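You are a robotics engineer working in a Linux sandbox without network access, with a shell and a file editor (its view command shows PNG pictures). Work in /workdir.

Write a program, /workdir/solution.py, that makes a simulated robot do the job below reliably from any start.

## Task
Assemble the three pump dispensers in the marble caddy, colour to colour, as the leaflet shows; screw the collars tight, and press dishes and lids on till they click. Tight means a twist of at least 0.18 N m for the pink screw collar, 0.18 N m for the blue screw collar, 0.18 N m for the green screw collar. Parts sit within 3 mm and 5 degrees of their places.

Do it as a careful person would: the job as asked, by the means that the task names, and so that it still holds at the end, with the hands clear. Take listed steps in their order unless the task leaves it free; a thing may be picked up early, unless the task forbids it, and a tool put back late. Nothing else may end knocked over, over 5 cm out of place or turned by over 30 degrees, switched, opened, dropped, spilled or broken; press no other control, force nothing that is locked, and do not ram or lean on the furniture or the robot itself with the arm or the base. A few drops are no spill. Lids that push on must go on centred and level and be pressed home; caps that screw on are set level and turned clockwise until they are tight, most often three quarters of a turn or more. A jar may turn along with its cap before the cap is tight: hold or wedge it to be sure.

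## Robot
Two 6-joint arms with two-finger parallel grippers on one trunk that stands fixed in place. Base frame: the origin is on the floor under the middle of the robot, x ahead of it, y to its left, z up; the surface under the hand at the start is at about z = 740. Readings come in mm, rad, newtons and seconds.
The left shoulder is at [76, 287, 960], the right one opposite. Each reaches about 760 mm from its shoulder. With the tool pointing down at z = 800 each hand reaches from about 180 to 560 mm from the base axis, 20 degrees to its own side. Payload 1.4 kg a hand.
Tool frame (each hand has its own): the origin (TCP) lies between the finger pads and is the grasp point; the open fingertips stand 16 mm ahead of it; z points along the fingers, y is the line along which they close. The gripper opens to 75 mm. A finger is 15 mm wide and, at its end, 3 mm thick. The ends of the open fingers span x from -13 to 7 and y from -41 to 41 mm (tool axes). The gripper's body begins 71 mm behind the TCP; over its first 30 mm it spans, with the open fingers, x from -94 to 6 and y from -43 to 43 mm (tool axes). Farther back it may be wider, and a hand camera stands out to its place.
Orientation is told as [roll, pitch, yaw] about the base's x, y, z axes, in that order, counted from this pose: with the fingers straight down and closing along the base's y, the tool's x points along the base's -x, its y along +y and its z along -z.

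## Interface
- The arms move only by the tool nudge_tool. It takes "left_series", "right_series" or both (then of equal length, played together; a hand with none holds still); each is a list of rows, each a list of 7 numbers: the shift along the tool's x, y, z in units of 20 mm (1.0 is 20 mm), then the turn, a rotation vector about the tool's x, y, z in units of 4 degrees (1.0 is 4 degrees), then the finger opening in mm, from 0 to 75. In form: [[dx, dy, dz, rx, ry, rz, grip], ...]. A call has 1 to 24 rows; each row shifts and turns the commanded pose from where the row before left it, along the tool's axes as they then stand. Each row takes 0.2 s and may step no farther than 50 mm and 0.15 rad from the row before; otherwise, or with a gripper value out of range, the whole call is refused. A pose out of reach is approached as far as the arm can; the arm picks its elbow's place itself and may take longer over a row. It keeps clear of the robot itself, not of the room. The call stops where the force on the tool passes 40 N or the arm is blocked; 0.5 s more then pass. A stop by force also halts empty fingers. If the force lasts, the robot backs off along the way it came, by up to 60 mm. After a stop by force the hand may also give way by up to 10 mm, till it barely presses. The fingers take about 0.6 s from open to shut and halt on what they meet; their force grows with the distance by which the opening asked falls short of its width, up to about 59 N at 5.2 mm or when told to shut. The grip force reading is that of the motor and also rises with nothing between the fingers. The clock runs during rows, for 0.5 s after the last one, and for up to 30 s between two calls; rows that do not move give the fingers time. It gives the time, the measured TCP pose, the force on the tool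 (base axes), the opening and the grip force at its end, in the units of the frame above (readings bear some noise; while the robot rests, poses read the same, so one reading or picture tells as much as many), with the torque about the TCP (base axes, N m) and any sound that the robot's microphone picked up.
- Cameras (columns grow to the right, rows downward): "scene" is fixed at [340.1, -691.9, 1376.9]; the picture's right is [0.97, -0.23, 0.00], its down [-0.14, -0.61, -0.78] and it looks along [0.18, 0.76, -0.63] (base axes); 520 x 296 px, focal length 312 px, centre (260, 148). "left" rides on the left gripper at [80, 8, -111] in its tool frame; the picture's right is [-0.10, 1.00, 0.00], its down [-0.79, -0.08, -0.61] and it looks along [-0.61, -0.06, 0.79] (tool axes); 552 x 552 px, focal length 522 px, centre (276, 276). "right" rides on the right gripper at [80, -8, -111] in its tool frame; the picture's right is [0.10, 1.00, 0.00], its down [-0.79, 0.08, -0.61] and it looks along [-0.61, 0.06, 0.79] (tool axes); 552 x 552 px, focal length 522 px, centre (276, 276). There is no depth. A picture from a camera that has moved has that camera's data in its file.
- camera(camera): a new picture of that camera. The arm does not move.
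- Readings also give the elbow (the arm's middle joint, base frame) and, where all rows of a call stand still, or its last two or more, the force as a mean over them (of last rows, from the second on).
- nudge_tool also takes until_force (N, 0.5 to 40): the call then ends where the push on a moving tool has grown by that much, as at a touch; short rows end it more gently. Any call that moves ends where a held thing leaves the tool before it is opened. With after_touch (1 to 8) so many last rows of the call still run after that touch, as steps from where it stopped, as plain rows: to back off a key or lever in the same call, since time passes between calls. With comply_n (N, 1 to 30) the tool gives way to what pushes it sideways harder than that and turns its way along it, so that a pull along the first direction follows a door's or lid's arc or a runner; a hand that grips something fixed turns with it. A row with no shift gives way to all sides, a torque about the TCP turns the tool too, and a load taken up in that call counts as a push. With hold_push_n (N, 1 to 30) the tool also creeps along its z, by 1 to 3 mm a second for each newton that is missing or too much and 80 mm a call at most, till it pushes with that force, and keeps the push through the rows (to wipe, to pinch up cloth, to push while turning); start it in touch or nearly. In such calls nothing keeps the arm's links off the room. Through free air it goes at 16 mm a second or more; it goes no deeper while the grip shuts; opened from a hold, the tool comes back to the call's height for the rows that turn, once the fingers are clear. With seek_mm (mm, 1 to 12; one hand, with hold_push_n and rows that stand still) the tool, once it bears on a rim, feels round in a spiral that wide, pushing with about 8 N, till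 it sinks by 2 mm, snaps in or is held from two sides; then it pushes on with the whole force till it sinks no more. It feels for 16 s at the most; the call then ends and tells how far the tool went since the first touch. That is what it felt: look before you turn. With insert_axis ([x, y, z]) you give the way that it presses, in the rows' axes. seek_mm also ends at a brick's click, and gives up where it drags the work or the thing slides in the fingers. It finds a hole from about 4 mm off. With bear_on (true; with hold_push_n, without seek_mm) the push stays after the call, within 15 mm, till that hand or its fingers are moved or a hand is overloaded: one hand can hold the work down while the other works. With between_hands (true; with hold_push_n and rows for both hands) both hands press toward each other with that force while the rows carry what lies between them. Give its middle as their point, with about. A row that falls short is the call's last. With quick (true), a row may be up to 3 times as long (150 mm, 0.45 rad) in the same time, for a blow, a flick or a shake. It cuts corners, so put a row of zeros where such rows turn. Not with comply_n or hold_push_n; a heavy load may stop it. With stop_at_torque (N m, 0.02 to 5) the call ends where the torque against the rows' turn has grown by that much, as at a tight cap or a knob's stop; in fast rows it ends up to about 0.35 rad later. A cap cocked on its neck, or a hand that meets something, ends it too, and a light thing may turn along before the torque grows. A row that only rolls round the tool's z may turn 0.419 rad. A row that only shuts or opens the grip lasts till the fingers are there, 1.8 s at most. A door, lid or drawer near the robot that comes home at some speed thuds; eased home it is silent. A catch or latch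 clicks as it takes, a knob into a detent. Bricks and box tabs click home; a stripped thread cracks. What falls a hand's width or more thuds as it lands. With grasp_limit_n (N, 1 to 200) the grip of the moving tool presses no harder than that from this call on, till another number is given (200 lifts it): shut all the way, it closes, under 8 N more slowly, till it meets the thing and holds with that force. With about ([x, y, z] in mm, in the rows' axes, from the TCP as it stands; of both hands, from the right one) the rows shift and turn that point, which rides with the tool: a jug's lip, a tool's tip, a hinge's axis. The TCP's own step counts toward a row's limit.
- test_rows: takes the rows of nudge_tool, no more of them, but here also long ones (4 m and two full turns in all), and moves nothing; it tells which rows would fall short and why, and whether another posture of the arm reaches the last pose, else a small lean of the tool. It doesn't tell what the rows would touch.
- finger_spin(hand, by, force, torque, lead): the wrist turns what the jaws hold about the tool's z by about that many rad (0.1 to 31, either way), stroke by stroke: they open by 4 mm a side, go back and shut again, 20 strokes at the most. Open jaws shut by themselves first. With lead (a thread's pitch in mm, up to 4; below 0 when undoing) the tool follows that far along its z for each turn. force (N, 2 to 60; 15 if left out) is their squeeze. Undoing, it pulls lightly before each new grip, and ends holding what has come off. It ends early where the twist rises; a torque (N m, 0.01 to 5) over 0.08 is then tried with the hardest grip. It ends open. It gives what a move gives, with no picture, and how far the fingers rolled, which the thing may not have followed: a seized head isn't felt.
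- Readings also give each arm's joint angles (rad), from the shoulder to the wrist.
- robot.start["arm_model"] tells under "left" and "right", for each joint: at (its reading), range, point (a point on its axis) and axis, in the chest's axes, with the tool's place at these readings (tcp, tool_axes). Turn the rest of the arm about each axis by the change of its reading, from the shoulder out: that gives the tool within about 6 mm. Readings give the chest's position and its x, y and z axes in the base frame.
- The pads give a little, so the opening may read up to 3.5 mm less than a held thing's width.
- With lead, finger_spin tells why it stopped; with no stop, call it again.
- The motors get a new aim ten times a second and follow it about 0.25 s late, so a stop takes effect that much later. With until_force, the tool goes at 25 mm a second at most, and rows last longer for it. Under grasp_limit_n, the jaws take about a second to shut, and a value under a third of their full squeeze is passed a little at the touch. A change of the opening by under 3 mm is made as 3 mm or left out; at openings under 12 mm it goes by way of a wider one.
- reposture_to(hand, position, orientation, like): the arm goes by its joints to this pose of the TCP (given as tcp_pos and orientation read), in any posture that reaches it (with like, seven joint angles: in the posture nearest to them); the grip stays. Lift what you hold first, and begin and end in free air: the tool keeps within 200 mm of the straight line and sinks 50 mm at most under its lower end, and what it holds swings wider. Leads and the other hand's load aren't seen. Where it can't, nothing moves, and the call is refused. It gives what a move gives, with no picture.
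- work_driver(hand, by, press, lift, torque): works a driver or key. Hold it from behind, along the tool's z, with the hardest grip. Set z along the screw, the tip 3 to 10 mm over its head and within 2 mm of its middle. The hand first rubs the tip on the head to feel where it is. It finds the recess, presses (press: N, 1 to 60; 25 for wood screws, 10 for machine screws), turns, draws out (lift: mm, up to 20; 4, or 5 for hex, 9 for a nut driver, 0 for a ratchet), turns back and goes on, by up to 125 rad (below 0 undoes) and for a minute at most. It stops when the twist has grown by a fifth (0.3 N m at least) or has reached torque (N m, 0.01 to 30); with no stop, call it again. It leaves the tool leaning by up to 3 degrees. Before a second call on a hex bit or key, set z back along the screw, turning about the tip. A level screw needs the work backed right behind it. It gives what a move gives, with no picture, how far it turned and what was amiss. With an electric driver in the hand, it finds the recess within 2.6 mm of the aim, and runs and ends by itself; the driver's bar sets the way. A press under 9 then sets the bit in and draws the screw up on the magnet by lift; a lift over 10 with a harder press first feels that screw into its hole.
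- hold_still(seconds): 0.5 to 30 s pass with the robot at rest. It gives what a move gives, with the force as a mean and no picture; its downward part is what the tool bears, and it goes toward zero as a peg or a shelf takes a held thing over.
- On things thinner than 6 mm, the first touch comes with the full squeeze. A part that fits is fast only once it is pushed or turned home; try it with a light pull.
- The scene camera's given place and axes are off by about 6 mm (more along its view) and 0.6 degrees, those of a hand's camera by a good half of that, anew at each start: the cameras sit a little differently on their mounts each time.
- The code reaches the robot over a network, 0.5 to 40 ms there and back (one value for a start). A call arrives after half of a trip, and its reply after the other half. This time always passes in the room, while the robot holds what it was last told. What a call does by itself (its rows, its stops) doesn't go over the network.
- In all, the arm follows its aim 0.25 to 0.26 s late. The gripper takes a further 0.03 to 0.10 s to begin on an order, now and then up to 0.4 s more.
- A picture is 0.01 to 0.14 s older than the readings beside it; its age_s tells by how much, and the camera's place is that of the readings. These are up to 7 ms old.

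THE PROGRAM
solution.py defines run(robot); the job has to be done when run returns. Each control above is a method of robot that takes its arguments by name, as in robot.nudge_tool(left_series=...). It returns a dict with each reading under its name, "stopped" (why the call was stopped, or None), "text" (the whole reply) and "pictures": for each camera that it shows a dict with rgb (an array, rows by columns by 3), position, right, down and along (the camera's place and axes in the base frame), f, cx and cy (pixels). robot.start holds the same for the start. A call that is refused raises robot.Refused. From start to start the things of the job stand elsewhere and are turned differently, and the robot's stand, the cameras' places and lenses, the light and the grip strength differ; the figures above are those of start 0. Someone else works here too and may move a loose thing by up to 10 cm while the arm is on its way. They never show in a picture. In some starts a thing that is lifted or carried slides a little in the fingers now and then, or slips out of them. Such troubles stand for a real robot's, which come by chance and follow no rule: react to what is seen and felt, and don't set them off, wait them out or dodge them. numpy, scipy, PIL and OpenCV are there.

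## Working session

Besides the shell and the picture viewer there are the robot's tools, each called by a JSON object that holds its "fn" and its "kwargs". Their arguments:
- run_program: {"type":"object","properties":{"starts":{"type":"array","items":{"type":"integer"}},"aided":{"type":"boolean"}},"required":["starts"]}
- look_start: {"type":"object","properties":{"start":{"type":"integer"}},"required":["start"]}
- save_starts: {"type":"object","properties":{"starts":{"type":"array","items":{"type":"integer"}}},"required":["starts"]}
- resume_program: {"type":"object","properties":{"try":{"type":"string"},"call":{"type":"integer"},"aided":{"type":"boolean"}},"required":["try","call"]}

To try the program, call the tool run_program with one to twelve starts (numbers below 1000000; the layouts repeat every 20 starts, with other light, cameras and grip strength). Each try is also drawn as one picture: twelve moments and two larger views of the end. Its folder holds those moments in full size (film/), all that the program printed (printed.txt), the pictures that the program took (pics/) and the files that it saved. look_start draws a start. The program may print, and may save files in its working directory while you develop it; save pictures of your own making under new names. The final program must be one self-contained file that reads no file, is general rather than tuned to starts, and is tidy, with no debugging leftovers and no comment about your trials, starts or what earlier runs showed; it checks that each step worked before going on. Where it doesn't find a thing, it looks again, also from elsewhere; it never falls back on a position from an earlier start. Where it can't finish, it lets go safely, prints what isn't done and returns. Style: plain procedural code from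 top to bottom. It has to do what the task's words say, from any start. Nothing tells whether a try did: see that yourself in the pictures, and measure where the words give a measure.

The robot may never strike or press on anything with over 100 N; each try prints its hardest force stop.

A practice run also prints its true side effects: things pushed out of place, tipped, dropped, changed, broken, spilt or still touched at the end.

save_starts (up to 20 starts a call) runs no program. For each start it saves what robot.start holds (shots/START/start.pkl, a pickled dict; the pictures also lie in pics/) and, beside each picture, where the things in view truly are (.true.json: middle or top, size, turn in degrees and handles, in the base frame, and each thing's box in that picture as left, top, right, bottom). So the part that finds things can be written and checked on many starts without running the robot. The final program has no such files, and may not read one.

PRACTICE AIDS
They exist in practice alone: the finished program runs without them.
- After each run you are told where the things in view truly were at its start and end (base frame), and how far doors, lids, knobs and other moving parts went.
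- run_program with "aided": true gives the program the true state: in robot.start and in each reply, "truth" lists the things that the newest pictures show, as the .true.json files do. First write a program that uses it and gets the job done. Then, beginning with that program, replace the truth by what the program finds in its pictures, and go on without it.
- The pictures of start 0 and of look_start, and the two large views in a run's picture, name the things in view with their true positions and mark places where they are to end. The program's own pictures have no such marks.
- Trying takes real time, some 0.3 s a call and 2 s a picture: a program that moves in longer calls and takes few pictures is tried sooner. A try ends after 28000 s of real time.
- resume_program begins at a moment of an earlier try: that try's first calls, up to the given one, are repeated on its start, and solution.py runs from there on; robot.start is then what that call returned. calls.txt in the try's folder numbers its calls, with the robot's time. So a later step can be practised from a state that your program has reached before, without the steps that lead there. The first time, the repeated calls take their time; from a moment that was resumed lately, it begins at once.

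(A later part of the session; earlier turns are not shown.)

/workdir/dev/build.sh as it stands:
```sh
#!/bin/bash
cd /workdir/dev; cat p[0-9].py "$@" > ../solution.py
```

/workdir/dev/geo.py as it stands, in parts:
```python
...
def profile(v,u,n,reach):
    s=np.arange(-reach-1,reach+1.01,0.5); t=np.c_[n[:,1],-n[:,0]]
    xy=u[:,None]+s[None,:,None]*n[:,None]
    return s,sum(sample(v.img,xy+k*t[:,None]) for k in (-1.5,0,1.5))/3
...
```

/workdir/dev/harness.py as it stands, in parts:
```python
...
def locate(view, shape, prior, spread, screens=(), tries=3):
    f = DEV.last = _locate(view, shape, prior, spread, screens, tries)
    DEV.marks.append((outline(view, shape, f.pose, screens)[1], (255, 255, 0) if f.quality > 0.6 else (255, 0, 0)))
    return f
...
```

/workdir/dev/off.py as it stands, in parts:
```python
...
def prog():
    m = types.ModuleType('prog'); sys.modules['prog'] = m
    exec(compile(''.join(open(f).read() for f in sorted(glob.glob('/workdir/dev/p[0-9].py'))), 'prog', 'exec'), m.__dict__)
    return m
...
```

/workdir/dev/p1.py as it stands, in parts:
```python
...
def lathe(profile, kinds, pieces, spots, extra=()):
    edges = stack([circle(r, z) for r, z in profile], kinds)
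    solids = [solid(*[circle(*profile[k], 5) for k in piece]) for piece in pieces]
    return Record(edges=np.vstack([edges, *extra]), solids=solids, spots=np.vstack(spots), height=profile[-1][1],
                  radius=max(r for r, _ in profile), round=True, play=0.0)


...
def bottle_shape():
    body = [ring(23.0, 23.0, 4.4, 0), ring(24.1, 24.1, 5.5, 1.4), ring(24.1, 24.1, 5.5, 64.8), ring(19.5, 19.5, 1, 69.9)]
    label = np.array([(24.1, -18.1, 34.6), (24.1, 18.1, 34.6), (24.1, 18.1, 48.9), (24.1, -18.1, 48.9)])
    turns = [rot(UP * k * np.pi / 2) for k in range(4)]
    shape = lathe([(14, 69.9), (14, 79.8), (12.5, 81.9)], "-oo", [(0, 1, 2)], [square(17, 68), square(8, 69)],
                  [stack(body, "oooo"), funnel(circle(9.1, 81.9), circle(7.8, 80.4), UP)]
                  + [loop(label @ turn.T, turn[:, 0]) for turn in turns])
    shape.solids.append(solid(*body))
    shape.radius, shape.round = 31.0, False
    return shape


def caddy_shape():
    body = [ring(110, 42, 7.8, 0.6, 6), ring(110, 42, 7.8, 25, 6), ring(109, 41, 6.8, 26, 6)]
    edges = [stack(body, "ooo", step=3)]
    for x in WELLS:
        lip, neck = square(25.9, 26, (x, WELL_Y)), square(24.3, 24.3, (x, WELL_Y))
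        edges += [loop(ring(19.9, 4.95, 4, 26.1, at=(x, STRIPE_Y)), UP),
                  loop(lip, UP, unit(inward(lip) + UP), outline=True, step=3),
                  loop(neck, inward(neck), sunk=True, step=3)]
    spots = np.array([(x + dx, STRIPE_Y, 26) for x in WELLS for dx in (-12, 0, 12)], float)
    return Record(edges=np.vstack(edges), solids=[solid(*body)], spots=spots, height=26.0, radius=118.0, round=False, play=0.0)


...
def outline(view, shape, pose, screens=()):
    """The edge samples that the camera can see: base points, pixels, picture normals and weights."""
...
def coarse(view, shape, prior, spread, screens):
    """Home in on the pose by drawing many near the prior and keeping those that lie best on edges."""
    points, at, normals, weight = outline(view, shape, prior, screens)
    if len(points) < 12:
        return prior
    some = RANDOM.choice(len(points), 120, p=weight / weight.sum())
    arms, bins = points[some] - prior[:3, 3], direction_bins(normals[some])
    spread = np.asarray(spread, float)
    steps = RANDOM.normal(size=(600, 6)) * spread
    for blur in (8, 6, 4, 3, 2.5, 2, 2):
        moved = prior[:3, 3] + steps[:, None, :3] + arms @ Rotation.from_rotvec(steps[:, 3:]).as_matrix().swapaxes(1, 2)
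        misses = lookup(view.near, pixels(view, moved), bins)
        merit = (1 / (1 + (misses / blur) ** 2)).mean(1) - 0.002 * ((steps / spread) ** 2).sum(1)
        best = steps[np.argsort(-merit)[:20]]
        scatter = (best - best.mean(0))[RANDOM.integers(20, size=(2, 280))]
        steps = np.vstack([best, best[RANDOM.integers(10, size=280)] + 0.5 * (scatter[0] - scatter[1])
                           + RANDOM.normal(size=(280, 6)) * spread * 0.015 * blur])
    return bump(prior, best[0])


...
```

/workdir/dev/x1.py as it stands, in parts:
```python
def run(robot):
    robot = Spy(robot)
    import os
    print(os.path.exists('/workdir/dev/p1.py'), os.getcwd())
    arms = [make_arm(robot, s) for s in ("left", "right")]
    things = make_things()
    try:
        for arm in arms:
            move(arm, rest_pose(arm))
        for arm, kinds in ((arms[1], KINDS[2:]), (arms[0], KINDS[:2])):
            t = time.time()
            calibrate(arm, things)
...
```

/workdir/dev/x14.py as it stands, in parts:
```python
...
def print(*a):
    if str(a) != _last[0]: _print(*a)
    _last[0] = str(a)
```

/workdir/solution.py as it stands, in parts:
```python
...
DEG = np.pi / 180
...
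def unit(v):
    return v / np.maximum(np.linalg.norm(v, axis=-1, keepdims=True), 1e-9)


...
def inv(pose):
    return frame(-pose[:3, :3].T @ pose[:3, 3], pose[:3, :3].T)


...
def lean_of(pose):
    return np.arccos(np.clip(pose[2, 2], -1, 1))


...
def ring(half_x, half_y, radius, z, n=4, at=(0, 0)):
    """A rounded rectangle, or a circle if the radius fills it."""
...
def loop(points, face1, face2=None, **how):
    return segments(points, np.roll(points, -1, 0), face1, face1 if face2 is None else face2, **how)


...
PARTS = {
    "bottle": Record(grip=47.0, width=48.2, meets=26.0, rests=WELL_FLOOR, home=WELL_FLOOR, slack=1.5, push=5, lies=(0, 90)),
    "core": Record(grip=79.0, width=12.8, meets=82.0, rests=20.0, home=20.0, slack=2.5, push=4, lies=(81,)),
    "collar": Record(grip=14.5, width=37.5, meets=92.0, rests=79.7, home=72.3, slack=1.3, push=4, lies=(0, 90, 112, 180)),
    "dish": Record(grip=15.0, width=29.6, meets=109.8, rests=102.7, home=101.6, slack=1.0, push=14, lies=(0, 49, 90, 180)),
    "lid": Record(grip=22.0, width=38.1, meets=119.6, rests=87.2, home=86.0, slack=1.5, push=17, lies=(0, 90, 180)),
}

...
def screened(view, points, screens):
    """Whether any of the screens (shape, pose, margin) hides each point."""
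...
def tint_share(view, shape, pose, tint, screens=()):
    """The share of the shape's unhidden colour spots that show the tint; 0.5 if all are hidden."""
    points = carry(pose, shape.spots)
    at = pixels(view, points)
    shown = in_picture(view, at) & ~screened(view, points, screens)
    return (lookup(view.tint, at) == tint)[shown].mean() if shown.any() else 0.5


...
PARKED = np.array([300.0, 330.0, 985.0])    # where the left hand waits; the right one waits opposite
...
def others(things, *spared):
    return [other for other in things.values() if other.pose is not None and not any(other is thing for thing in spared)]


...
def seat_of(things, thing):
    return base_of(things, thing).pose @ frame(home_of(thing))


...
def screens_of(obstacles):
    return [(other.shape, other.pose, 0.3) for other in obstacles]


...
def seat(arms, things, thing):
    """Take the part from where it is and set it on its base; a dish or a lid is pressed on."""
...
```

```bash
cd /workdir; cat dev/p4.py dev/p5.py
```

```text
# ---------------------------------------------------------------- planning
# A grasp's tilt is the angle of the fingers against the part's axis, and its yaw is the hand's heading.
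# To reach a part that lies on its side, the hand may also roll about that axis.

FITTING_TILTS = np.arange(15, 61, 5) * DEG
RELAY_TILTS = np.arange(-120, 236, 5) * DEG
ROLLS = np.array([0, -12, 12, -24, 24]) * DEG


def grasp_pose(thing, pose, tilt, yaw, roll=0.0):
    """The tool pose that holds the part at pose, with the fingertips above its lowest point."""
    part = PARTS[thing.kind]
    axes = rot(pose[:3, 2] * roll) @ hand_axes(tilt - pitch_of(pose, yaw), yaw)
    tool = frame(carry(pose, part.grip * UP) - axes @ PINCH, axes)
    tips = [(x, y, 15.7) for x in (6, -5.3) for y in (-part.width / 2 - 12, part.width / 2 + 12)]
    return raised(tool, max(0, lowest(thing.shape, pose) + 2 - carry(tool, tips)[:, 2].min()))


def placing_tool(arm, place, yaw):
    """The tool pose, heading about along yaw, that puts the held part at a place."""
    wanted, given = rot(UP * yaw)[:, 1] @ place[:3, :3], arm.hold[1, :3]
    turn = np.arctan2(wanted[1], wanted[0]) - np.arctan2(given[1], given[0])
    turn = turn if arm.held.shape.round else turn - wrapped(turn, np.pi / 2)
    return place @ upright(0, 0, 0, turn) @ inv(arm.hold)


def stance_cost(arm, things, thing, pose, tools):
    """How cramped and stretched the arm is holding the part at pose, and how much of the part its camera misses."""
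    base = base_of(things, thing) if distance(pose, seat_of(things, thing)) < 25 else None
    obstacles, hand = others(things, thing, base), hand_points(PARTS[thing.kind].width + 12)
    axis, bottom = carry(pose, np.linspace(0.3, 1, 5)[:, None] * thing.shape.height * UP), lowest(thing.shape, pose)
    screens, cost = [(other.shape, other.pose, 8.0) for other in obstacles], 0.0
    for tool in tools:
        points = carry(tool, hand[:, :3])
        floor = np.where((BOARDS_Y[0] < points[:, 1]) & (points[:, 1] < BOARDS_Y[1]), TABLE_Z, BOARD_Z)
        floor = np.where(hand[:, 2] > -20, 0, floor - 2)        # the fingertips are kept up by grasp_pose
        room = (np.minimum(room_of(obstacles, points), points[:, 2] - floor) - hand[:, 3]).min()
        if room < 3:
            return np.inf
        cost = max(cost, 20 / min(room, 15) + 4 * screened(Record(pose=tool @ arm.mount, screens=[]), axis, screens).mean())
    spare = 1.0
    for tool in [raised(tools[0], max(safe_height(things, thing) - bottom, 45) + 5)] + tools:
        q = posture(arm, tool)
        if q is None or leeway(arm, q) < 0.07:
            return np.inf
        spare = min(spare, leeway(arm, q))
    return cost + 0.4 / spare + RANDOM.uniform(0, 0.7 * thing.failures)


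def lying(pose):
    return np.sin(lean_of(pose)) > 0.35


def headings(arm, thing, pose):
    """The tool yaws at which the part at pose can be held."""
    middle = bearing(arm, pose[:3, 3])
    if lying(pose):
        return middle + wrapped(np.arctan2(pose[1, 2], pose[0, 2]) - middle + np.array([0, np.pi]))
    if thing.shape.round:
        return middle + np.arange(-90, 91, 15) * DEG
    return middle + wrapped(yaw_of(pose) - middle, np.pi / 2) + np.array([-90, 0, 90]) * DEG


def stances(arm, things, thing, pose, tilt, swing=0.0, rolls=(0.0,)):
    """The cost, yaw and roll of each way to hold the part at pose with this tilt and to swing about that yaw."""
    options = []
    for yaw in headings(arm, thing, pose):
        slant = wrapped(tilt - pitch_of(pose, yaw))
        for roll in rolls if -41 * DEG < slant < 70 * DEG else ():
            tools = [grasp_pose(thing, pose, tilt, yaw + turn, roll) for turn in ((0, -swing, swing) if swing else (0,))]
            awkward = 2 * abs(slant - 15 * DEG) + abs(yaw - bearing(arm, pose[:3, 3])) + 12 * abs(roll)
            options.append((stance_cost(arm, things, thing, pose, tools) + awkward, yaw, roll))
    return [option for option in options if option[0] < np.inf]


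def turning_cost(thing, turn):
    """Bottles are to keep their fronts toward the robot."""
    return 0 if thing.shape.round else 3 * abs(turn)


def plan_grasp(arm, things, thing, start, end, swing, tilts):
    """The best grasp for taking the part from start to end, or with no start for working on it at end; or None."""
    best = None
    for tilt in tilts:
        if best is not None and tilt > best.tilt + 17 * DEG:
            break
        placings, pickings = stances(arm, things, thing, end, tilt, swing), [(0, 0, 0)]
        if placings and start is not None:
            pickings = stances(arm, things, thing, start, tilt, rolls=ROLLS if lying(start) else (0.0,))
        for (place_cost, place_yaw, _), (pick_cost, pick_yaw, roll) in product(placings, pickings):
            cost = pick_cost + place_cost + turning_cost(thing, place_yaw - pick_yaw)
            if best is None or cost < best.cost:
                best = Record(side=arm.side, cost=cost, tilt=tilt, roll=roll, swing=swing, pick_yaw=pick_yaw, place_yaw=place_yaw)
    return best


def best_plan(arms, things, thing, start, end, swing=0.0, tilts=FITTING_TILTS):
    """The best grasp of either arm, the one that last dealt with the part being preferred; or None."""
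    plans = filter(None, (plan_grasp(arm, things, thing, start, end, swing, tilts) for arm in arms.values()))
    return min(plans, key=lambda plan: plan.cost + 6 * (plan.side != thing.side), default=None)


def free_places(things, thing, pitch):
    """The poses in which the part can be laid on the table before the caddy, pitched over by so much."""
    points = np.array([(x, y, TABLE_Z) for x in (370, 335) for y in (0, 60, -60, 120)])
    points = points[room_of(others(things, thing), points + 15 * UP) > thing.shape.height / 2 + 35]
    yaws = np.array([0, 45, -45, 90, -90, 135, -135, 180]) * DEG if np.sin(pitch) > 0.1 else (0.0,)
    return [frame(point) @ resting(thing.shape, pitch, yaw) for point in points for yaw in yaws]


def plan_relay(arms, things, thing):
    """A free place on the table and a plan for laying the part there: such that it can then be fitted, or else as it lies."""
    lies = np.array(PARTS[thing.kind].lies) * DEG
    now = lies[np.abs(lies - lean_of(thing.pose)).argmin()]
    pitches = [now] if thing.kind == "core" else [pitch for pitch in (0, np.pi / 2) if now - pitch < 2]
    for fitting, pitch in [(True, pitch) for pitch in pitches] + [(False, now)]:
        for place in free_places(things, thing, pitch):
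            plan = best_plan(arms, things, thing, thing.pose, place, tilts=RELAY_TILTS)
            if plan and (not fitting or best_plan(arms, things, thing, place, seat_of(things, thing))):
                return place, plan
    raise Trouble(f"there is no way to take the {thing.name} to its place")


def placing_yaw(arm, things, place):
    """The best yaw for putting the part, as it is held now, at a place; or None."""
    thing = arm.held
    cost, yaw = min((stance_cost(arm, things, thing, place, [placing_tool(arm, place, yaw)])
                     + abs(yaw - bearing(arm, place[:3, 3])) + turning_cost(thing, yaw - thing.origin_yaw), yaw)
                    for yaw in headings(arm, thing, place))
    return yaw if cost < np.inf else None


def vantage(arm, things, tool):
    """A pose at a safe height near the tool pose from which the camera sees the base past the held part."""
    base, options = base_of(things, arm.held), []
    tool = cleared(arm, things, tool @ frame(axes=rot((0, max(0, 140 * DEG - lean_of(tool)), 0))))      # look down enough
    screens = screens_of(others(things, base, arm.held))
    for back in range(0, 201, 40):
        for side in range(-80, 81, 40):
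            pose = frame(rot(UP * yaw_of(tool)) @ (-back, side, 0)) @ tool
            seen = outline(view_from(arm, pose), base.shape, base.pose, screens + [(arm.held.shape, pose @ arm.hold, 3)])
            options.append((min(seen[3].sum(), 140) - 0.2 * np.hypot(back, side), pose))
    poses = [pose for _, pose in sorted(options, key=lambda option: -option[0])]
    return next((pose for pose in poses if route(arm, things, pose)), tool)


# ---------------------------------------------------------------- handling

GRIP_FORCE = 40
TWIST = 0.25                        # N m at which a collar counts as tight


def set_grip(arm, opening):
    arm.grip = float(opening)
    if send(arm, [[0, 0, 0, 0, 0, 0, arm.grip]] * 3, grasp_limit_n=GRIP_FORCE):
        arm.aim = arm.q


def grip(arm, thing):
    arm.heard, thing.handled = "", True
    set_grip(arm, 0)
    if not -5 < arm.opening - PARTS[thing.kind].width < 3:
        set_grip(arm, PARTS[thing.kind].width + 16)
        raise Trouble(f"the fingers missed the {thing.name}")
    arm.held, arm.hold = thing, inv(tool_pose(arm)) @ thing.pose


def let_go(arm):
    set_grip(arm, PARTS[arm.held.kind].width + 13)
    arm.held = None


def holds(arm):
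    return arm.held is not None and arm.opening > 3


def check_hold(arm, view, things):
    """See how the held part sits in the fingers now; it may have slid down in them."""
    thing, tool = arm.held, tool_pose(arm)
    for slid, shift, lean in ((0, 2, 0.03), (0, 6, 0.15), (12, 6, 0.1), (24, 6, 0.1)):
        thing.pose = raised(tool @ arm.hold, -slid)
        if holds(arm) and sight(view, others(things, thing), thing, shift, lean):
            arm.hold = inv(tool) @ thing.pose
            return
    thing.pose = tool @ arm.hold
    raise Trouble(f"the {thing.name} is not in the fingers as it should be")


def pick(arm, things, thing, plan):
    """Close in on a loose part, looking again at every step, then grip and lift it."""
    arm.grip = min(PARTS[thing.kind].width + 22, 75)
    travel(arm, things, raised(grasp_pose(thing, thing.pose, plan.tilt, plan.pick_yaw, plan.roll), 50))
    for height, lift in ((20, 0), (0, 0), (0, 12), (0, 12), (0, 12)):
        view, thing.pose = look(arm), standing(thing.pose)
        lean = 0.08 if lean_of(thing.pose) > 0.1 else 0.01
        if not (sight(view, others(things, thing), thing, 6 if height else 2, lean) and has_tint(view, things, thing)):
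            raise Trouble(f"the {thing.name} is not where it was")
        yaw = min(headings(arm, thing, thing.pose), key=lambda heading: abs(heading - plan.pick_yaw))
        goal = grasp_pose(thing, thing.pose, plan.tilt, yaw, plan.roll)
        if distance(goal, tool_pose(arm)) < 2.2:
            break
        move(arm, *[raised(goal, level) for level in (lift, height) if level >= height], step=5)
    if distance(goal, tool_pose(arm)) > 7:
        raise Trouble(f"the fingers can't get at the {thing.name}")
    if offset_of(things, thing)[0] > 30:
        thing.origin, thing.origin_yaw = standing(thing.pose), yaw
    grip(arm, thing)
    check_hold(arm, look(arm), things)
    move(arm, raised(tool_pose(arm), 45), step=6)
    check_hold(arm, look(arm), things)


def descend(arm, goal, push):
    """Lower the tool to the goal and press there for a moment."""
    path = checked(arm, joint_path(arm, arm.q, [goal], 3.5))
    ramp = list(np.linspace(0, push, int(push // 2.5) + 2)[1:]) if push else []
    pushes = [0] * (len(path) - 1) + ramp + ramp[::-1] + [0, 0]
    follow(arm, path + path[-1:] * (len(pushes) - len(path)), pushes)


def put_down(arm, things, place, yaw):
    """Set the held part down at a free place and draw the hand away."""
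    goal = placing_tool(arm, place, yaw)
    travel(arm, things, raised(goal, 60))
    for _ in range(6):
        move(arm, raised(goal, 60), raised(goal, 42), step=5)
        descend(arm, goal, 3)
        if distance(goal, tool_pose(arm)) < 10:
            break
    arm.held.pose = standing(tool_pose(arm) @ arm.hold)
    let_go(arm)
    rise(arm, things)


def put_aside(arm, things):
    """Put the held part back where it came from, or else on any free place that the hand reaches."""
    thing = arm.held
    for place in [thing.origin] + [free for pitch in PARTS[thing.kind].lies for free in free_places(things, thing, pitch * DEG)]:
        yaw = placing_yaw(arm, things, place)
        if yaw is not None:
            put_down(arm, things, place, yaw)
            return
    raise Trouble(f"there is no place to put the {thing.name} down")


def measure(arm, things, lean=0.02):
    """Look at the held part and its base; how far the part is from its seat."""
    view, thing, stand = look(arm), arm.held, stand_of(things)
    check_hold(arm, view, things)
    in_view = outline(view, stand.shape, stand.pose, screens_of([thing]))[3].sum() > 40
    if not sight_base(view, things, thing, lean) and in_view and not thing.seated:
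        raise Trouble(f"the caddy is not under the {thing.name}")
    return offset_of(things, thing)


def bring(arm, things):
    """Carry the held part over its base, which is first looked at from a safe height; the yaw for setting it on."""
    thing, base, part = arm.held, base_of(things, arm.held), PARTS[arm.held.kind]
    for _ in range(3):
        yaw = placing_yaw(arm, things, seat_of(things, thing))
        if yaw is None:
            put_aside(arm, things)
            raise Trouble(f"the {thing.name} needs another grasp")
        travel(arm, things, vantage(arm, things, placing_tool(arm, seat_of(things, thing), yaw)))
        view, expected = look(arm), base.pose
        check_hold(arm, view, things)
        if sight_base(view, things, thing) and has_tint(view, things, base):
            travel(arm, things, raised(placing_tool(arm, seat_of(things, thing), yaw), part.meets - part.home + 26))
            return yaw
        base.pose = expected
        find_caddy(arm, things)
    raise Trouble(f"the {base.name} can't be made out")


def lower(arm, things, yaw, height, push=0.0, shift=(0, 0)):
    """Lower the held part to a height over its seat, shifted sideways."""
    descend(arm, frame((*shift, height)) @ placing_tool(arm, seat_of(things, arm.held), yaw), push)


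def work_in(arm, things, yaw, back):
    """Lower the lined-up part to rest, sliding it toward the middle where it catches on an edge; whether it got there.

    A touch drives the hand forward, so it aims back by so much."""
    thing, part = arm.held, PARTS[arm.held.kind]
    over, rest = part.meets - part.home, part.rests - part.home
    level, push, shift = rest, 3, -back * np.array([np.cos(yaw), np.sin(yaw)])
    if over - rest > 25:
        lower(arm, things, yaw, over - 12, 0, 2 * shift)
        if measure(arm, things)[1] > over - 4:
            return False
    thing.seated = True
    for _ in range(4):
        lower(arm, things, yaw, level, push, shift)
        aside, height, _ = measure(arm, things)
        if height < rest + 1.8:
            return True
        if aside > 1.0:
            level, push = max(height - 2, rest), 3
            shift = 0.7 * shift + (seat_of(things, thing) - thing.pose)[:2, 3] * min(1.5, 3 / aside)
        else:
            level, push, shift = rest, 6, np.zeros(2)
    thing.seated = thing.kind == "collar" and height < rest + 4     # once on the thread, it would lift the bottle
    return thing.seated


def set_on(arm, things, yaw):
    """Bring the held part to rest on its base.  The joints stick, so it is lined up by repeating the same descent."""
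    thing, part = arm.held, PARTS[arm.held.kind]
    slack, backs = part.slack, cycle((0.8, 1.6, 0.3))
    for _ in range(12):
        tool = raised(placing_tool(arm, seat_of(things, thing), yaw), part.meets - part.home)
        move(arm, raised(tool, 26), raised(tool, 7), step=4)
        if measure(arm, things, 0.005)[0] > slack:
            slack += 0.2
        elif work_in(arm, things, yaw, next(backs)):
            return
    raise Trouble(f"the {thing.name} does not go on")


def click_home(arm, things, yaw):
    """Press the held dish or lid ever harder until it clicks."""
    for extra in (0, 4, 8):
        if "snap" not in arm.heard:
            lower(arm, things, yaw, 0, PARTS[arm.held.kind].push + extra)
    arm.held.fast = "snap" in arm.heard


def inspect(arm, things, thing):
    """Look at a part that stands free on its base; its height over its seat."""
    view, height = look(arm), offset_of(things, thing)[1]
    if not (sight_base(view, things, thing) and sight_seated(view, things, thing, height)):
        raise Trouble(f"the {thing.name} can't be seen on the {base_of(things, thing).name}")
    return offset_of(things, thing)[1]


def leave(arm, things, thing):
    """Let go of a seated part, see how it sits, and draw the hand up."""
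    if arm.held is not None:
        let_go(arm)
    move(arm, raised(tool_pose(arm), 22), step=6)
    height = inspect(arm, things, thing)
    if thing.kind in ("bottle", "core"):
        thing.fast = thing.seated and height < 2
    rise(arm, things)


def gripping_pose(things, thing, tilt, yaw):
    """The tool pose for gripping a seated part, which may stand higher than home."""
    return grasp_pose(thing, raised(seat_of(things, thing), offset_of(things, thing)[1]), tilt, yaw)


def reach_for(arm, things, thing, tilt, yaw):
    """Bring the open fingers down round a seated part."""
    arm.grip = PARTS[thing.kind].width + 13
    travel(arm, things, raised(gripping_pose(things, thing, tilt, yaw), 45))
    for height in (18, 0):
        inspect(arm, things, thing)
        move(arm, raised(gripping_pose(things, thing, tilt, yaw), height), step=5)


def stroke(arm, things, collar, tilt, yaws, push, twist):
    """Grip the collar at the first yaw and turn it through the others; whether it resisted with the twist."""
    move(arm, gripping_pose(things, collar, tilt, yaws[0]))
    inspect(arm, things, collar)
    if distance(gripping_pose(things, collar, tilt, yaws[0]), tool_pose(arm)) > 3:
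        move(arm, gripping_pose(things, collar, tilt, yaws[0]), step=4)
    grip(arm, collar)
    path = checked(arm, joint_path(arm, arm.q, [gripping_pose(things, collar, tilt, yaw) for yaw in yaws[1:]]))
    stop = follow(arm, path + path[-1:], [push] * (len(path) - 1) + [0, 0], stop_at_torque=twist)
    if stop:
        follow(arm, [arm.q] * 2)
    let_go(arm)
    return "torque" in str(stop)


def screw(arm, things, collar, plan):
    """Turn the collar clockwise till it resists the twist again and again down on the bottle; undo it if it jams higher up."""
    yaws = plan.place_yaw + np.linspace(plan.swing, -plan.swing, round(2 * plan.swing / (3.4 * DEG)) + 1)
    turned = resisted = 0
    while not collar.fast and resisted < 4 and turned * 2 * plan.swing < 1400 * DEG:
        if stroke(arm, things, collar, plan.tilt, yaws, PARTS["collar"].push, TWIST):
            resisted += 1
        else:
            turned, resisted = turned + 1, 0
        collar.fast = resisted >= 2 and offset_of(things, collar)[1] < 0.6 * resisted
    jammed = resisted == 4 and not collar.fast
    for _ in range(turned + 3 if jammed else 0):
        stroke(arm, things, collar, plan.tilt, yaws[::-1], 0, 2 * TWIST)
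    move(arm, gripping_pose(things, collar, plan.tilt, plan.place_yaw))
    leave(arm, things, collar)
```

```bash
cd /workdir; cat dev/p6.py; cat dev/x12.py dev/x14.py; cat dev/rep.sh
```

```text
# ---------------------------------------------------------------- the job

def arm_for(arms, things, thing, side):
    """The arm on that side, to deal with the part, with the other one out of its way."""
    thing.side = side
    park(arms["left" if side == "right" else "right"], things)
    return arms[side]


def fetch(arms, things, thing):
    """Pick the part up with a grasp that also serves at its seat.  Where there is none, it is moved on the table first."""
    for _ in range(4):
        plan = best_plan(arms, things, thing, thing.pose, seat_of(things, thing))
        if plan:
            pick(arm_for(arms, things, thing, plan.side), things, thing, plan)
            return
        place, plan = plan_relay(arms, things, thing)
        arm = arm_for(arms, things, thing, plan.side)
        pick(arm, things, thing, plan)
        put_down(arm, things, place, plan.place_yaw)
    raise Trouble(f"there is no way to hold the {thing.name}")


def seat(arms, things, thing):
    """Take the part from where it is and set it on its base; a dish or a lid is pressed on."""
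    if arms[thing.side].held is None:
        fetch(arms, things, thing)
    arm = arms[thing.side]
    yaw = bring(arm, things)
    set_on(arm, things, yaw)
    if thing.kind in ("dish", "lid"):
        click_home(arm, things, yaw)
    leave(arm, things, thing)


def fasten(arms, things, thing):
    """Screw down or press home a part that rests on its base."""
    swings = (30 * DEG, 15 * DEG) if thing.kind == "collar" else (0.0,)
    plan = next(filter(None, (best_plan(arms, things, thing, None, seat_of(things, thing), swing) for swing in swings)), None)
    if plan is None:
        raise Trouble(f"the {thing.name} is out of reach")
    arm = arm_for(arms, things, thing, plan.side)
    reach_for(arm, things, thing, plan.tilt, plan.place_yaw)
    if thing.kind == "collar":
        screw(arm, things, thing, plan)
        return
    grip(arm, thing)
    measure(arm, things)
    if thing.kind in ("dish", "lid"):
        click_home(arm, things, plan.place_yaw)
    else:
        lower(arm, things, plan.place_yaw, 0, PARTS[thing.kind].push)
    leave(arm, things, thing)


def empty_hand(arm, things, keep=False):
    """Let go of a part that is seated or lost; put any other down unless it is to be kept."""
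    if arm.held is not None:
        arm.held.pose = tool_pose(arm) @ arm.hold
        if arm.held.seated or not holds(arm):
            let_go(arm)
        elif not keep:
            put_aside(arm, things)


def recover(arm, things, thing):
    """After a failed attempt: draw back, and find the part again unless it is still well in the hand."""
    empty_hand(arm, things, keep=thing.failures % 3 > 0)
    rise(arm, things)
    if arm.held is None:
        arm.grip = 75.0
        find_part(arm, things, thing)
    if thing.pose is None:
        raise Trouble(f"the {thing.name} can't be found")


def fit(arms, things, thing):
    """Fit one part, starting over a few times where a step fails."""
    for _ in range(5):
        try:
            if thing.failures or thing.pose is None:
                recover(arm_for(arms, things, thing, thing.side), things, thing)
            if not thing.seated:
                seat(arms, things, thing)
            if thing.seated and not thing.fast:
                fasten(arms, things, thing)
            if not thing.fast:
                raise Trouble(f"the {thing.name} is not home")
        except Trouble as trouble:
            print(trouble)
            thing.failures += 1
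            continue
        thing.fitted = True
        if thing.kind != "bottle":
            bottle = base_of(things, thing)
            bottle.shape, thing.pose = joined(bottle.shape, thing.shape, home_of(thing)), None
        return
    empty_hand(arms[thing.side], things)


def prepare(arms, things):
    """Calibrate each arm and find the parts on its side."""
    for arm in arms.values():
        park(arm, things)
    for arm in arms.values():
        calibrate(arm, things)
        parts = [thing for thing in things.values() if thing.kind in KINDS and thing.side == arm.side]
        survey(arm, things, (440, arm.sign * 270), parts)
        park(arm, things)


def assemble(arms, things):
    """Go through the leaflet's steps, each from the far well on; a part that gave trouble gets a second turn."""
    for before, kind in zip((None,) + KINDS, KINDS):
        for colour in 2 * (COLOURS[::-1] if kind in KINDS[:2] else COLOURS):
            if not things[kind, colour].fitted and (before is None or things[before, colour].fitted):
                fit(arms, things, things[kind, colour])


def run(robot):
    arms, things = {side: make_arm(robot, side) for side in ("right", "left")}, make_things()
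    try:
        prepare(arms, things)
        assemble(arms, things)
    except Trouble as trouble:
        print(trouble)
    for arm in arms.values():
        try:
            empty_hand(arm, things)
            park(arm, things)
        except Trouble as trouble:
            print(trouble)
    missing = [thing.name for thing in things.values() if thing.kind in KINDS and not thing.fitted]
    print("Not fitted: " + ", ".join(missing) if missing else "All three dispensers are assembled.")


# practice: let go of parts on purpose to exercise the recovery
DROPPED, _bring = set(), bring
DROP_KINDS = KINDS
def bring(arm, things):
    thing = arm.held
    if thing.name not in DROPPED and thing.kind in DROP_KINDS:
        DROPPED.add(thing.name)
        rng = np.random.default_rng(int(abs(thing.pose[0, 3]) * 100))
        here = tool_pose(arm); u = rng.choice([0, 0.2, 0.4, 0.6])
        if u:
            goal = cleared(arm, things, frame(here[:3, 3] + u * (seat_of(things, thing)[:3, 3] - here[:3, 3]) * (1, 1, 0), here[:3, :3]))
            path = route(arm, things, goal)
            if path: glide(arm, path)
        here = tool_pose(arm)
        turn = rng.uniform(-25, 25) * DEG
        path = joint_path(arm, arm.q, [raised(here, 10) @ frame(axes=rot((0, turn, 0)))])
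        if path: glide(arm, path)
        set_grip(arm, arm.opening + 6); set_grip(arm, 75); set_grip(arm, 0)
        trace('DROP', thing.name, u, round(turn / DEG), tool_pose(arm)[:3, 3])
        raise Trouble(f'dropped {thing.name} u={u}')
    return _bring(arm, things)
_find_part = find_part
def find_part(arm, things, thing):
    t = time.process_time(); n = arm.robot.n
    _find_part(arm, things, thing)
    cands = [(t['centre'], t['yaw'], t['tilt']) for name, t in TRUTH.items() if thing.kind in name and (thing.kind == 'dish' or thing.colour in name) and 'board' not in name]
    trace('FOUND', thing.name, None if thing.pose is None else (middle_of(thing.shape, thing.pose).round().tolist(), round(lean_of(thing.pose) / DEG), 'seated' * bool(thing.seated)), 'truth', cands, f'{time.process_time() - t:.0f}s {arm.robot.n - n} calls')

_fit2 = fit
def fit(arms, things, thing):
    if KINDS.index(thing.kind) > KINDS.index(DROP_KINDS[-1]): raise Trouble('enough')
    _fit2(arms, things, thing)


# practice: let go of some parts early in the carry
import os
fit = _fit2
for k in range(999):
    try: os.mkdir(f'/workdir/dev/lock/{k}'); break
    except FileExistsError: pass
_rng = np.random.default_rng(k + 77)
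DROP_NAMES = {f'{COLOURS[_rng.integers(3)]} {kind}' for kind in KINDS}
def bring(arm, things):
    thing = arm.held
    if thing.name in DROP_NAMES:
        DROP_NAMES.discard(thing.name)
        here = tool_pose(arm); u = _rng.choice([0, 0, 0.1, 0.3])
        goal = frame(here[:3, 3] + u * (seat_of(things, thing)[:3, 3] - here[:3, 3]) * (1, 1, 0), here[:3, :3])
        path = route(arm, things, cleared(arm, things, goal))
        if path: glide(arm, path[:int(len(path) * _rng.uniform(0.5, 1.2)) + 1])
        turn = _rng.uniform(-15, 15) * DEG
        path = joint_path(arm, arm.q, [raised(tool_pose(arm), 5) @ frame(axes=rot((0, turn, 0)))])
        if path: glide(arm, path)
        set_grip(arm, arm.opening + 6); set_grip(arm, 75); set_grip(arm, 0)
        trace('DROP', thing.name, u, round(turn / DEG), tool_pose(arm)[:3, 3])
        raise Trouble(f'dropped {thing.name} u={u}')
    return _bring(arm, things)
_print, _last = print, [None]
def print(*a):
    if str(a) != _last[0]: _print(*a)
    _last[0] = str(a)
#!/bin/bash
# compact report of a drop test
for f in /workdir/runs/$1_start*/trace.txt; do echo "== $f"; grep -E "FOUND|>>>|^PLAN.*side" $f | sed -E "s/'(side|cost|tilt|roll|swing|pick_yaw|place_yaw)': //g; s/\.0//g" | grep -vE "PLAN.*" | cut -c1-${2:-130} | uniq -c; done
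```

```bash
cd /workdir; dev/build.sh; ./py -m pyflakes solution.py 2>&1 | head; awk 'length>130 {print FILENAME": "FNR": "length}' solution.py; ./py - <<'E'
import ast,re,collections
src=open('/workdir/solution.py').read(); t=ast.parse(src)
names=[n.name for n in t.body if isinstance(n,(ast.FunctionDef,ast.ClassDef))]
for n in t.body:
    if isinstance(n,ast.Assign):
        for x in ast.walk(n.targets[0]):
            if isinstance(x,ast.Name): names.append(x.id)
use=collections.Counter(x.id for x in ast.walk(t) if isinstance(x,ast.Name) and isinstance(x.ctx,ast.Load))
print('unused top', [n for n in names if not use[n]])
print('dups',[n for n,c in collections.Counter(names).items() if c>1])
for f in t.body:
    if isinstance(f,ast.FunctionDef):
        st={x.id for x in ast.walk(f) if isinstance(x,ast.Name) and isinstance(x.ctx,ast.Store)}|{a.arg for a in f.args.args}
        ld={x.id for x in ast.walk(f) if isinstance(x,ast.Name) and isinstance(x.ctx,ast.Load)}
        if st-ld-{'_'}: print(f.name, st-ld-{'_'})
attrs_st=collections.Counter(k.arg for x in ast.walk(t) if isinstance(x,ast.Call) and getattr(x.func,'id','')=='Record' for k in x.keywords if k.arg)
attrs_ld=collections.Counter(x.attr for x in ast.walk(t) if isinstance(x,ast.Attribute) and isinstance(x.ctx,ast.Load))
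print('unread fields',[a for a in attrs_st if not attrs_ld[a]])
print(collections.Counter(len(l)//10*10 for l in src.splitlines()))
E
grep -n "open(\|truth\|print(" solution.py
rm -rf dev/lock; mkdir dev/lock; dev/build.sh harness.py x12.py x14.py; df -h /workdir | tail -1; free -m
```

```text
python3.13: No module named pyflakes
unused top ['run']
dups []
coarse {'at'}
unread fields ['radius']
Counter({0: 349, 20: 190, 30: 152, 40: 124, 50: 111, 60: 109, 70: 108, 80: 104, 90: 90, 10: 89, 100: 81, 110: 53, 120: 29, 130: 2})
1547:            print(trouble)
1583:        print(trouble)
1589:            print(trouble)
1591:    print("Not fitted: " + ", ".join(missing) if missing else "All three dispensers are assembled.")
/dev/vda        252G   12G   70G  15% /
               total        used        free      shared  buff/cache   available
Mem:            3984         434        3470          13         361        3550
Swap:              0           0           0
```

```bash
cd /workdir; ./py - <<'E'
import re
p='dev/p1.py'; s=open(p).read()
def rep(a,b):
    global s
    assert s.count(a)==1,(a,s.count(a)); s=s.replace(a,b)
rep('''    return Record(edges=np.vstack([edges, *extra]), solids=solids, spots=np.vstack(spots), height=profile[-1][1],
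                  radius=max(r for r, _ in profile), round=True, play=0.0)''',
'''    return Record(edges=np.vstack([edges, *extra]), solids=solids, spots=np.vstack(spots), height=profile[-1][1],
                  round=True, play=0.0)''')
rep("    shape.radius, shape.round = 31.0, False\n","    shape.round = False\n")
rep("height=26.0, radius=118.0, round=False","height=26.0, round=False")
rep("    points, at, normals, weight = outline(view, shape, prior, screens)\n    if len(points) < 12:","    points, _, normals, weight = outline(view, shape, prior, screens)\n    if len(points) < 12:")
open(p,'w').write(s)
E
grep -n "radius" dev/harness.py dev/x12.py dev/x14.py; dev/build.sh; awk 'length>120 {print FNR": "length": "$0}' solution.py
```

```text
169: 129:     return np.vstack([loop(lip, face, unit(inward(lip) + face), outline=True), loop(bore, unit(inward(bore) + face), sunk=True)])
173: 121:     body = [ring(23.0, 23.0, 4.4, 0), ring(24.1, 24.1, 5.5, 1.4), ring(24.1, 24.1, 5.5, 64.8), ring(19.5, 19.5, 1, 69.9)]
254: 124:     "bottle": Record(grip=47.0, width=48.2, meets=26.0, rests=WELL_FLOOR, home=WELL_FLOOR, slack=1.5, push=5, lies=(0, 90)),
256: 122:     "collar": Record(grip=14.5, width=37.5, meets=92.0, rests=79.7, home=72.3, slack=1.3, push=4, lies=(0, 90, 112, 180)),
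257: 123:     "dish": Record(grip=15.0, width=29.6, meets=109.8, rests=102.7, home=101.6, slack=1.0, push=14, lies=(0, 49, 90, 180)),
445: 121:         if len(poses) < count and all(distance(pose, other) > 10 or lean_of(inv(pose) @ other) > 0.6 for other in poses):
457: 122: ERROR_DOUBT = np.r_[[0.03] * 6, [1e-6, 0.002, 0.002, 0.006, 0.008, 0.002], [2.0] * 3, [0.008] * 3, [0.7] * 3, [0.004] * 3]
566: 121:     if np.linalg.norm(tool[:3, 3] - arm.pivots[1]) > 760 or np.hypot(*(tool[:2, 3] - PARKED[:2] * (1, -arm.sign))) < 190:
610: 122:         count = int(max(np.linalg.norm(way[:3]) / 45, np.linalg.norm(way[3:]) / 0.14, np.abs(b - a)[:4].max() / 0.12)) + 1
695: 122:             trust = np.linalg.inv(sighting.doubt + JOINT_PLAY ** 2 * joints @ joints.T + np.diag([0.05] * 3 + [1e-6] * 3))
736: 121:     return [other for other in things.values() if other.pose is not None and not any(other is thing for thing in spared)]
822: 124:     """Joint readings for rising clear of everything: straight up, or also toward the shoulder, or by the shoulder alone."""
885: 130:     return thing.kind == "dish" or tint_share(view, thing.shape, thing.pose, thing.tint, screens_of(others(things, thing))) >= 0.5
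910: 121:     """The good fits of a loose thing's shape near these guesses, but for those on others of its kind; the best first."""
934: 121:         goals = (cleared(arm, things, viewpoint(arm, point, away, tilt * DEG, swing * DEG)) for tilt in (12, 22, 32, 42))
964: 128:         fit = None if caddy.pose is None else locate(view, caddy.shape, caddy.pose, doubt * np.repeat([1.2, 0.004], 3), tries=5)
1056: 127:         if any(sight_seated(view, things, thing, level) for level in (height, part.rests - part.home, part.meets - part.home)):
1105: 124:         cost = max(cost, 20 / min(room, 15) + 4 * screened(Record(pose=tool @ arm.mount, screens=[]), axis, screens).mean())
1135: 121:             tools = [grasp_pose(thing, pose, tilt, yaw + turn, roll) for turn in ((0, -swing, swing) if swing else (0,))]
1158: 130:                 best = Record(side=arm.side, cost=cost, tilt=tilt, roll=roll, swing=swing, pick_yaw=pick_yaw, place_yaw=place_yaw)
1177: 126:     """A free place on the table and a plan for laying the part there: such that it can then be fitted, or else as it lies."""
1201: 122:     tool = cleared(arm, things, tool @ frame(axes=rot((0, max(0, 140 * DEG - lean_of(tool)), 0))))      # look down enough
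1206: 121:             seen = outline(view_from(arm, pose), base.shape, base.pose, screens + [(arm.held.shape, pose @ arm.hold, 3)])
1303: 129:     for place in [thing.origin] + [free for pitch in PARTS[thing.kind].lies for free in free_places(things, thing, pitch * DEG)]:
1442: 127:     """Turn the collar clockwise till it resists the twist again and again down on the bottle; undo it if it jams higher up."""
1468: 123:     """Pick the part up with a grasp that also serves at its seat.  Where there is none, it is moved on the table first."""
1496: 126:     plan = next(filter(None, (best_plan(arms, things, thing, None, seat_of(things, thing), swing) for swing in swings)), None)
```

```bash
cd /workdir; cp solution.py /tmp/before.py; ./py - <<'E'
import glob
files={p:open(p).read() for p in sorted(glob.glob('/workdir/dev/p[0-9].py'))}
def rep(a,b):
    hits=[p for p,s in files.items() if a in s]
    assert len(hits)==1 and files[hits[0]].count(a)==1,(a,hits)
    files[hits[0]]=files[hits[0]].replace(a,b)
rep("outline=True), loop(bore, unit(","outline=True),\n                      loop(bore, unit(")
rep("ring(24.1, 24.1, 5.5, 64.8), ring(19.5,","ring(24.1, 24.1, 5.5, 64.8),\n            ring(19.5,")
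rep("slack=1.5, push=5, lies=(0, 90)),","slack=1.5, push=5,\n                     lies=(0, 90)),")
rep("slack=2.5, push=4, lies=(81,)),","slack=2.5, push=4,\n                   lies=(81,)),")
rep("slack=1.3, push=4, lies=(0, 90, 112, 180)),","slack=1.3, push=4,\n                     lies=(0, 90, 112, 180)),")
rep("slack=1.0, push=14, lies=(0, 49, 90, 180)),","slack=1.0, push=14,\n                   lies=(0, 49, 90, 180)),")
rep("slack=1.5, push=17, lies=(0, 90, 180)),","slack=1.5, push=17,\n                  lies=(0, 90, 180)),")
rep("lean_of(inv(pose) @ other) > 0.6 for other in poses):","lean_of(inv(pose) @ other) > 0.6\n                                      for other in poses):")
rep("0.008, 0.002], [2.0] * 3,","0.008, 0.002],\n                    [2.0] * 3,")
rep("    if np.linalg.norm(tool[:3, 3] - arm.pivots[1]) > 760 or np.hypot(*(tool[:2, 3] - PARKED[:2] * (1, -arm.sign))) < 190:",
    "    if (np.linalg.norm(tool[:3, 3] - arm.pivots[1]) > 760\n            or np.hypot(*(tool[:2, 3] - PARKED[:2] * (1, -arm.sign))) < 190):")
rep("np.linalg.norm(way[3:]) / 0.14, np.abs(b - a)","np.linalg.norm(way[3:]) / 0.14,\n                        np.abs(b - a)")
rep("joints @ joints.T + np.diag(","joints @ joints.T\n                                  + np.diag(")
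rep("    return [other for other in things.values() if other.pose is not None and not any(","    return [other for other in things.values()\n            if other.pose is not None and not any(")
rep('"""Joint readings for rising clear of everything: straight up, or also toward the shoulder, or by the shoulder alone."""',
    '"""Joint readings for rising clear of everything: straight up, or also inward, or by the shoulder alone."""')
rep('    return thing.kind == "dish" or tint_share(view, thing.shape, thing.pose, thing.tint, screens_of(others(things, thing))) >= 0.5',
    '    return (thing.kind == "dish"\n            or tint_share(view, thing.shape, thing.pose, thing.tint, screens_of(others(things, thing))) >= 0.5)')
rep('''"""The good fits of a loose thing's shape near these guesses, but for those on others of its kind; the best first."""''',
    '''"""The good fits of a loose thing's shape near these guesses and off others of its kind; the best first."""''')
rep("swing * DEG)) for tilt in (12, 22, 32, 42))","swing * DEG))\n                 for tilt in (12, 22, 32, 42))")
rep("        fit = None if caddy.pose is None else locate(view, caddy.shape, caddy.pose, doubt * np.repeat([1.2, 0.004], 3), tries=5)",
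    "        fit = (None if caddy.pose is None\n               else locate(view, caddy.shape, caddy.pose, doubt * np.repeat([1.2, 0.004], 3), tries=5))")
rep("level) for level in (height, part.rests - part.home, part.meets - part.home)):","level)\n               for level in (height, part.rests - part.home, part.meets - part.home)):")
rep("cost = max(cost, 20 / min(room, 15) + 4 * screened(","cost = max(cost, 20 / min(room, 15)\n                   + 4 * screened(")
rep("yaw + turn, roll) for turn in ((0,","yaw + turn, roll)\n                     for turn in ((0,")
rep("roll=roll, swing=swing, pick_yaw=pick_yaw,","roll=roll, swing=swing,\n                              pick_yaw=pick_yaw,")
rep('"""A free place on the table and a plan for laying the part there: such that it can then be fitted, or else as it lies."""',
    '"""A free place on the table and a plan for laying the part there: ready to be fitted, or else as it lies."""')
rep("lean_of(tool)), 0))))      # look down enough","lean_of(tool)), 0))))    # look down enough")
rep("base.shape, base.pose, screens + [(arm.held.shape,","base.shape, base.pose,\n                           screens + [(arm.held.shape,")
rep("[free for pitch in PARTS[thing.kind].lies for free in","[free for pitch in PARTS[thing.kind].lies\n                                   for free in")
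rep('"""Turn the collar clockwise till it resists the twist again and again down on the bottle; undo it if it jams higher up."""',
    '"""Turn the collar clockwise till it keeps resisting the twist down on the bottle; undo it if it jams higher up."""')
rep('"""Pick the part up with a grasp that also serves at its seat.  Where there is none, it is moved on the table first."""',
    '"""Pick the part up with a grasp that also serves at its seat; if there is none, move it on the table first."""')
rep("seat_of(things, thing), swing) for swing in swings)), None)","seat_of(things, thing), swing)\n                              for swing in swings)), None)")
for p,s in files.items(): open(p,'w').write(s)
E
dev/build.sh; awk 'length>120 {print FNR": "length": "$0}' solution.py
./py - <<'E'
import ast
def norm(p):
    t=ast.parse(open(p).read())
    for f in ast.walk(t):
        if isinstance(f,(ast.FunctionDef,ast.Module,ast.ClassDef)) and ast.get_docstring(f): f.body[0].value.value=''
    return ast.dump(t)
print('same tree:',norm('/tmp/before.py')==norm('/workdir/solution.py'))
E
mkdir -p dev/old/v7; cp dev/p?.py dev/old/v7/
rm -rf dev/lock; mkdir dev/lock; dev/build.sh harness.py x12.py x14.py
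```

```text
same tree: True
```

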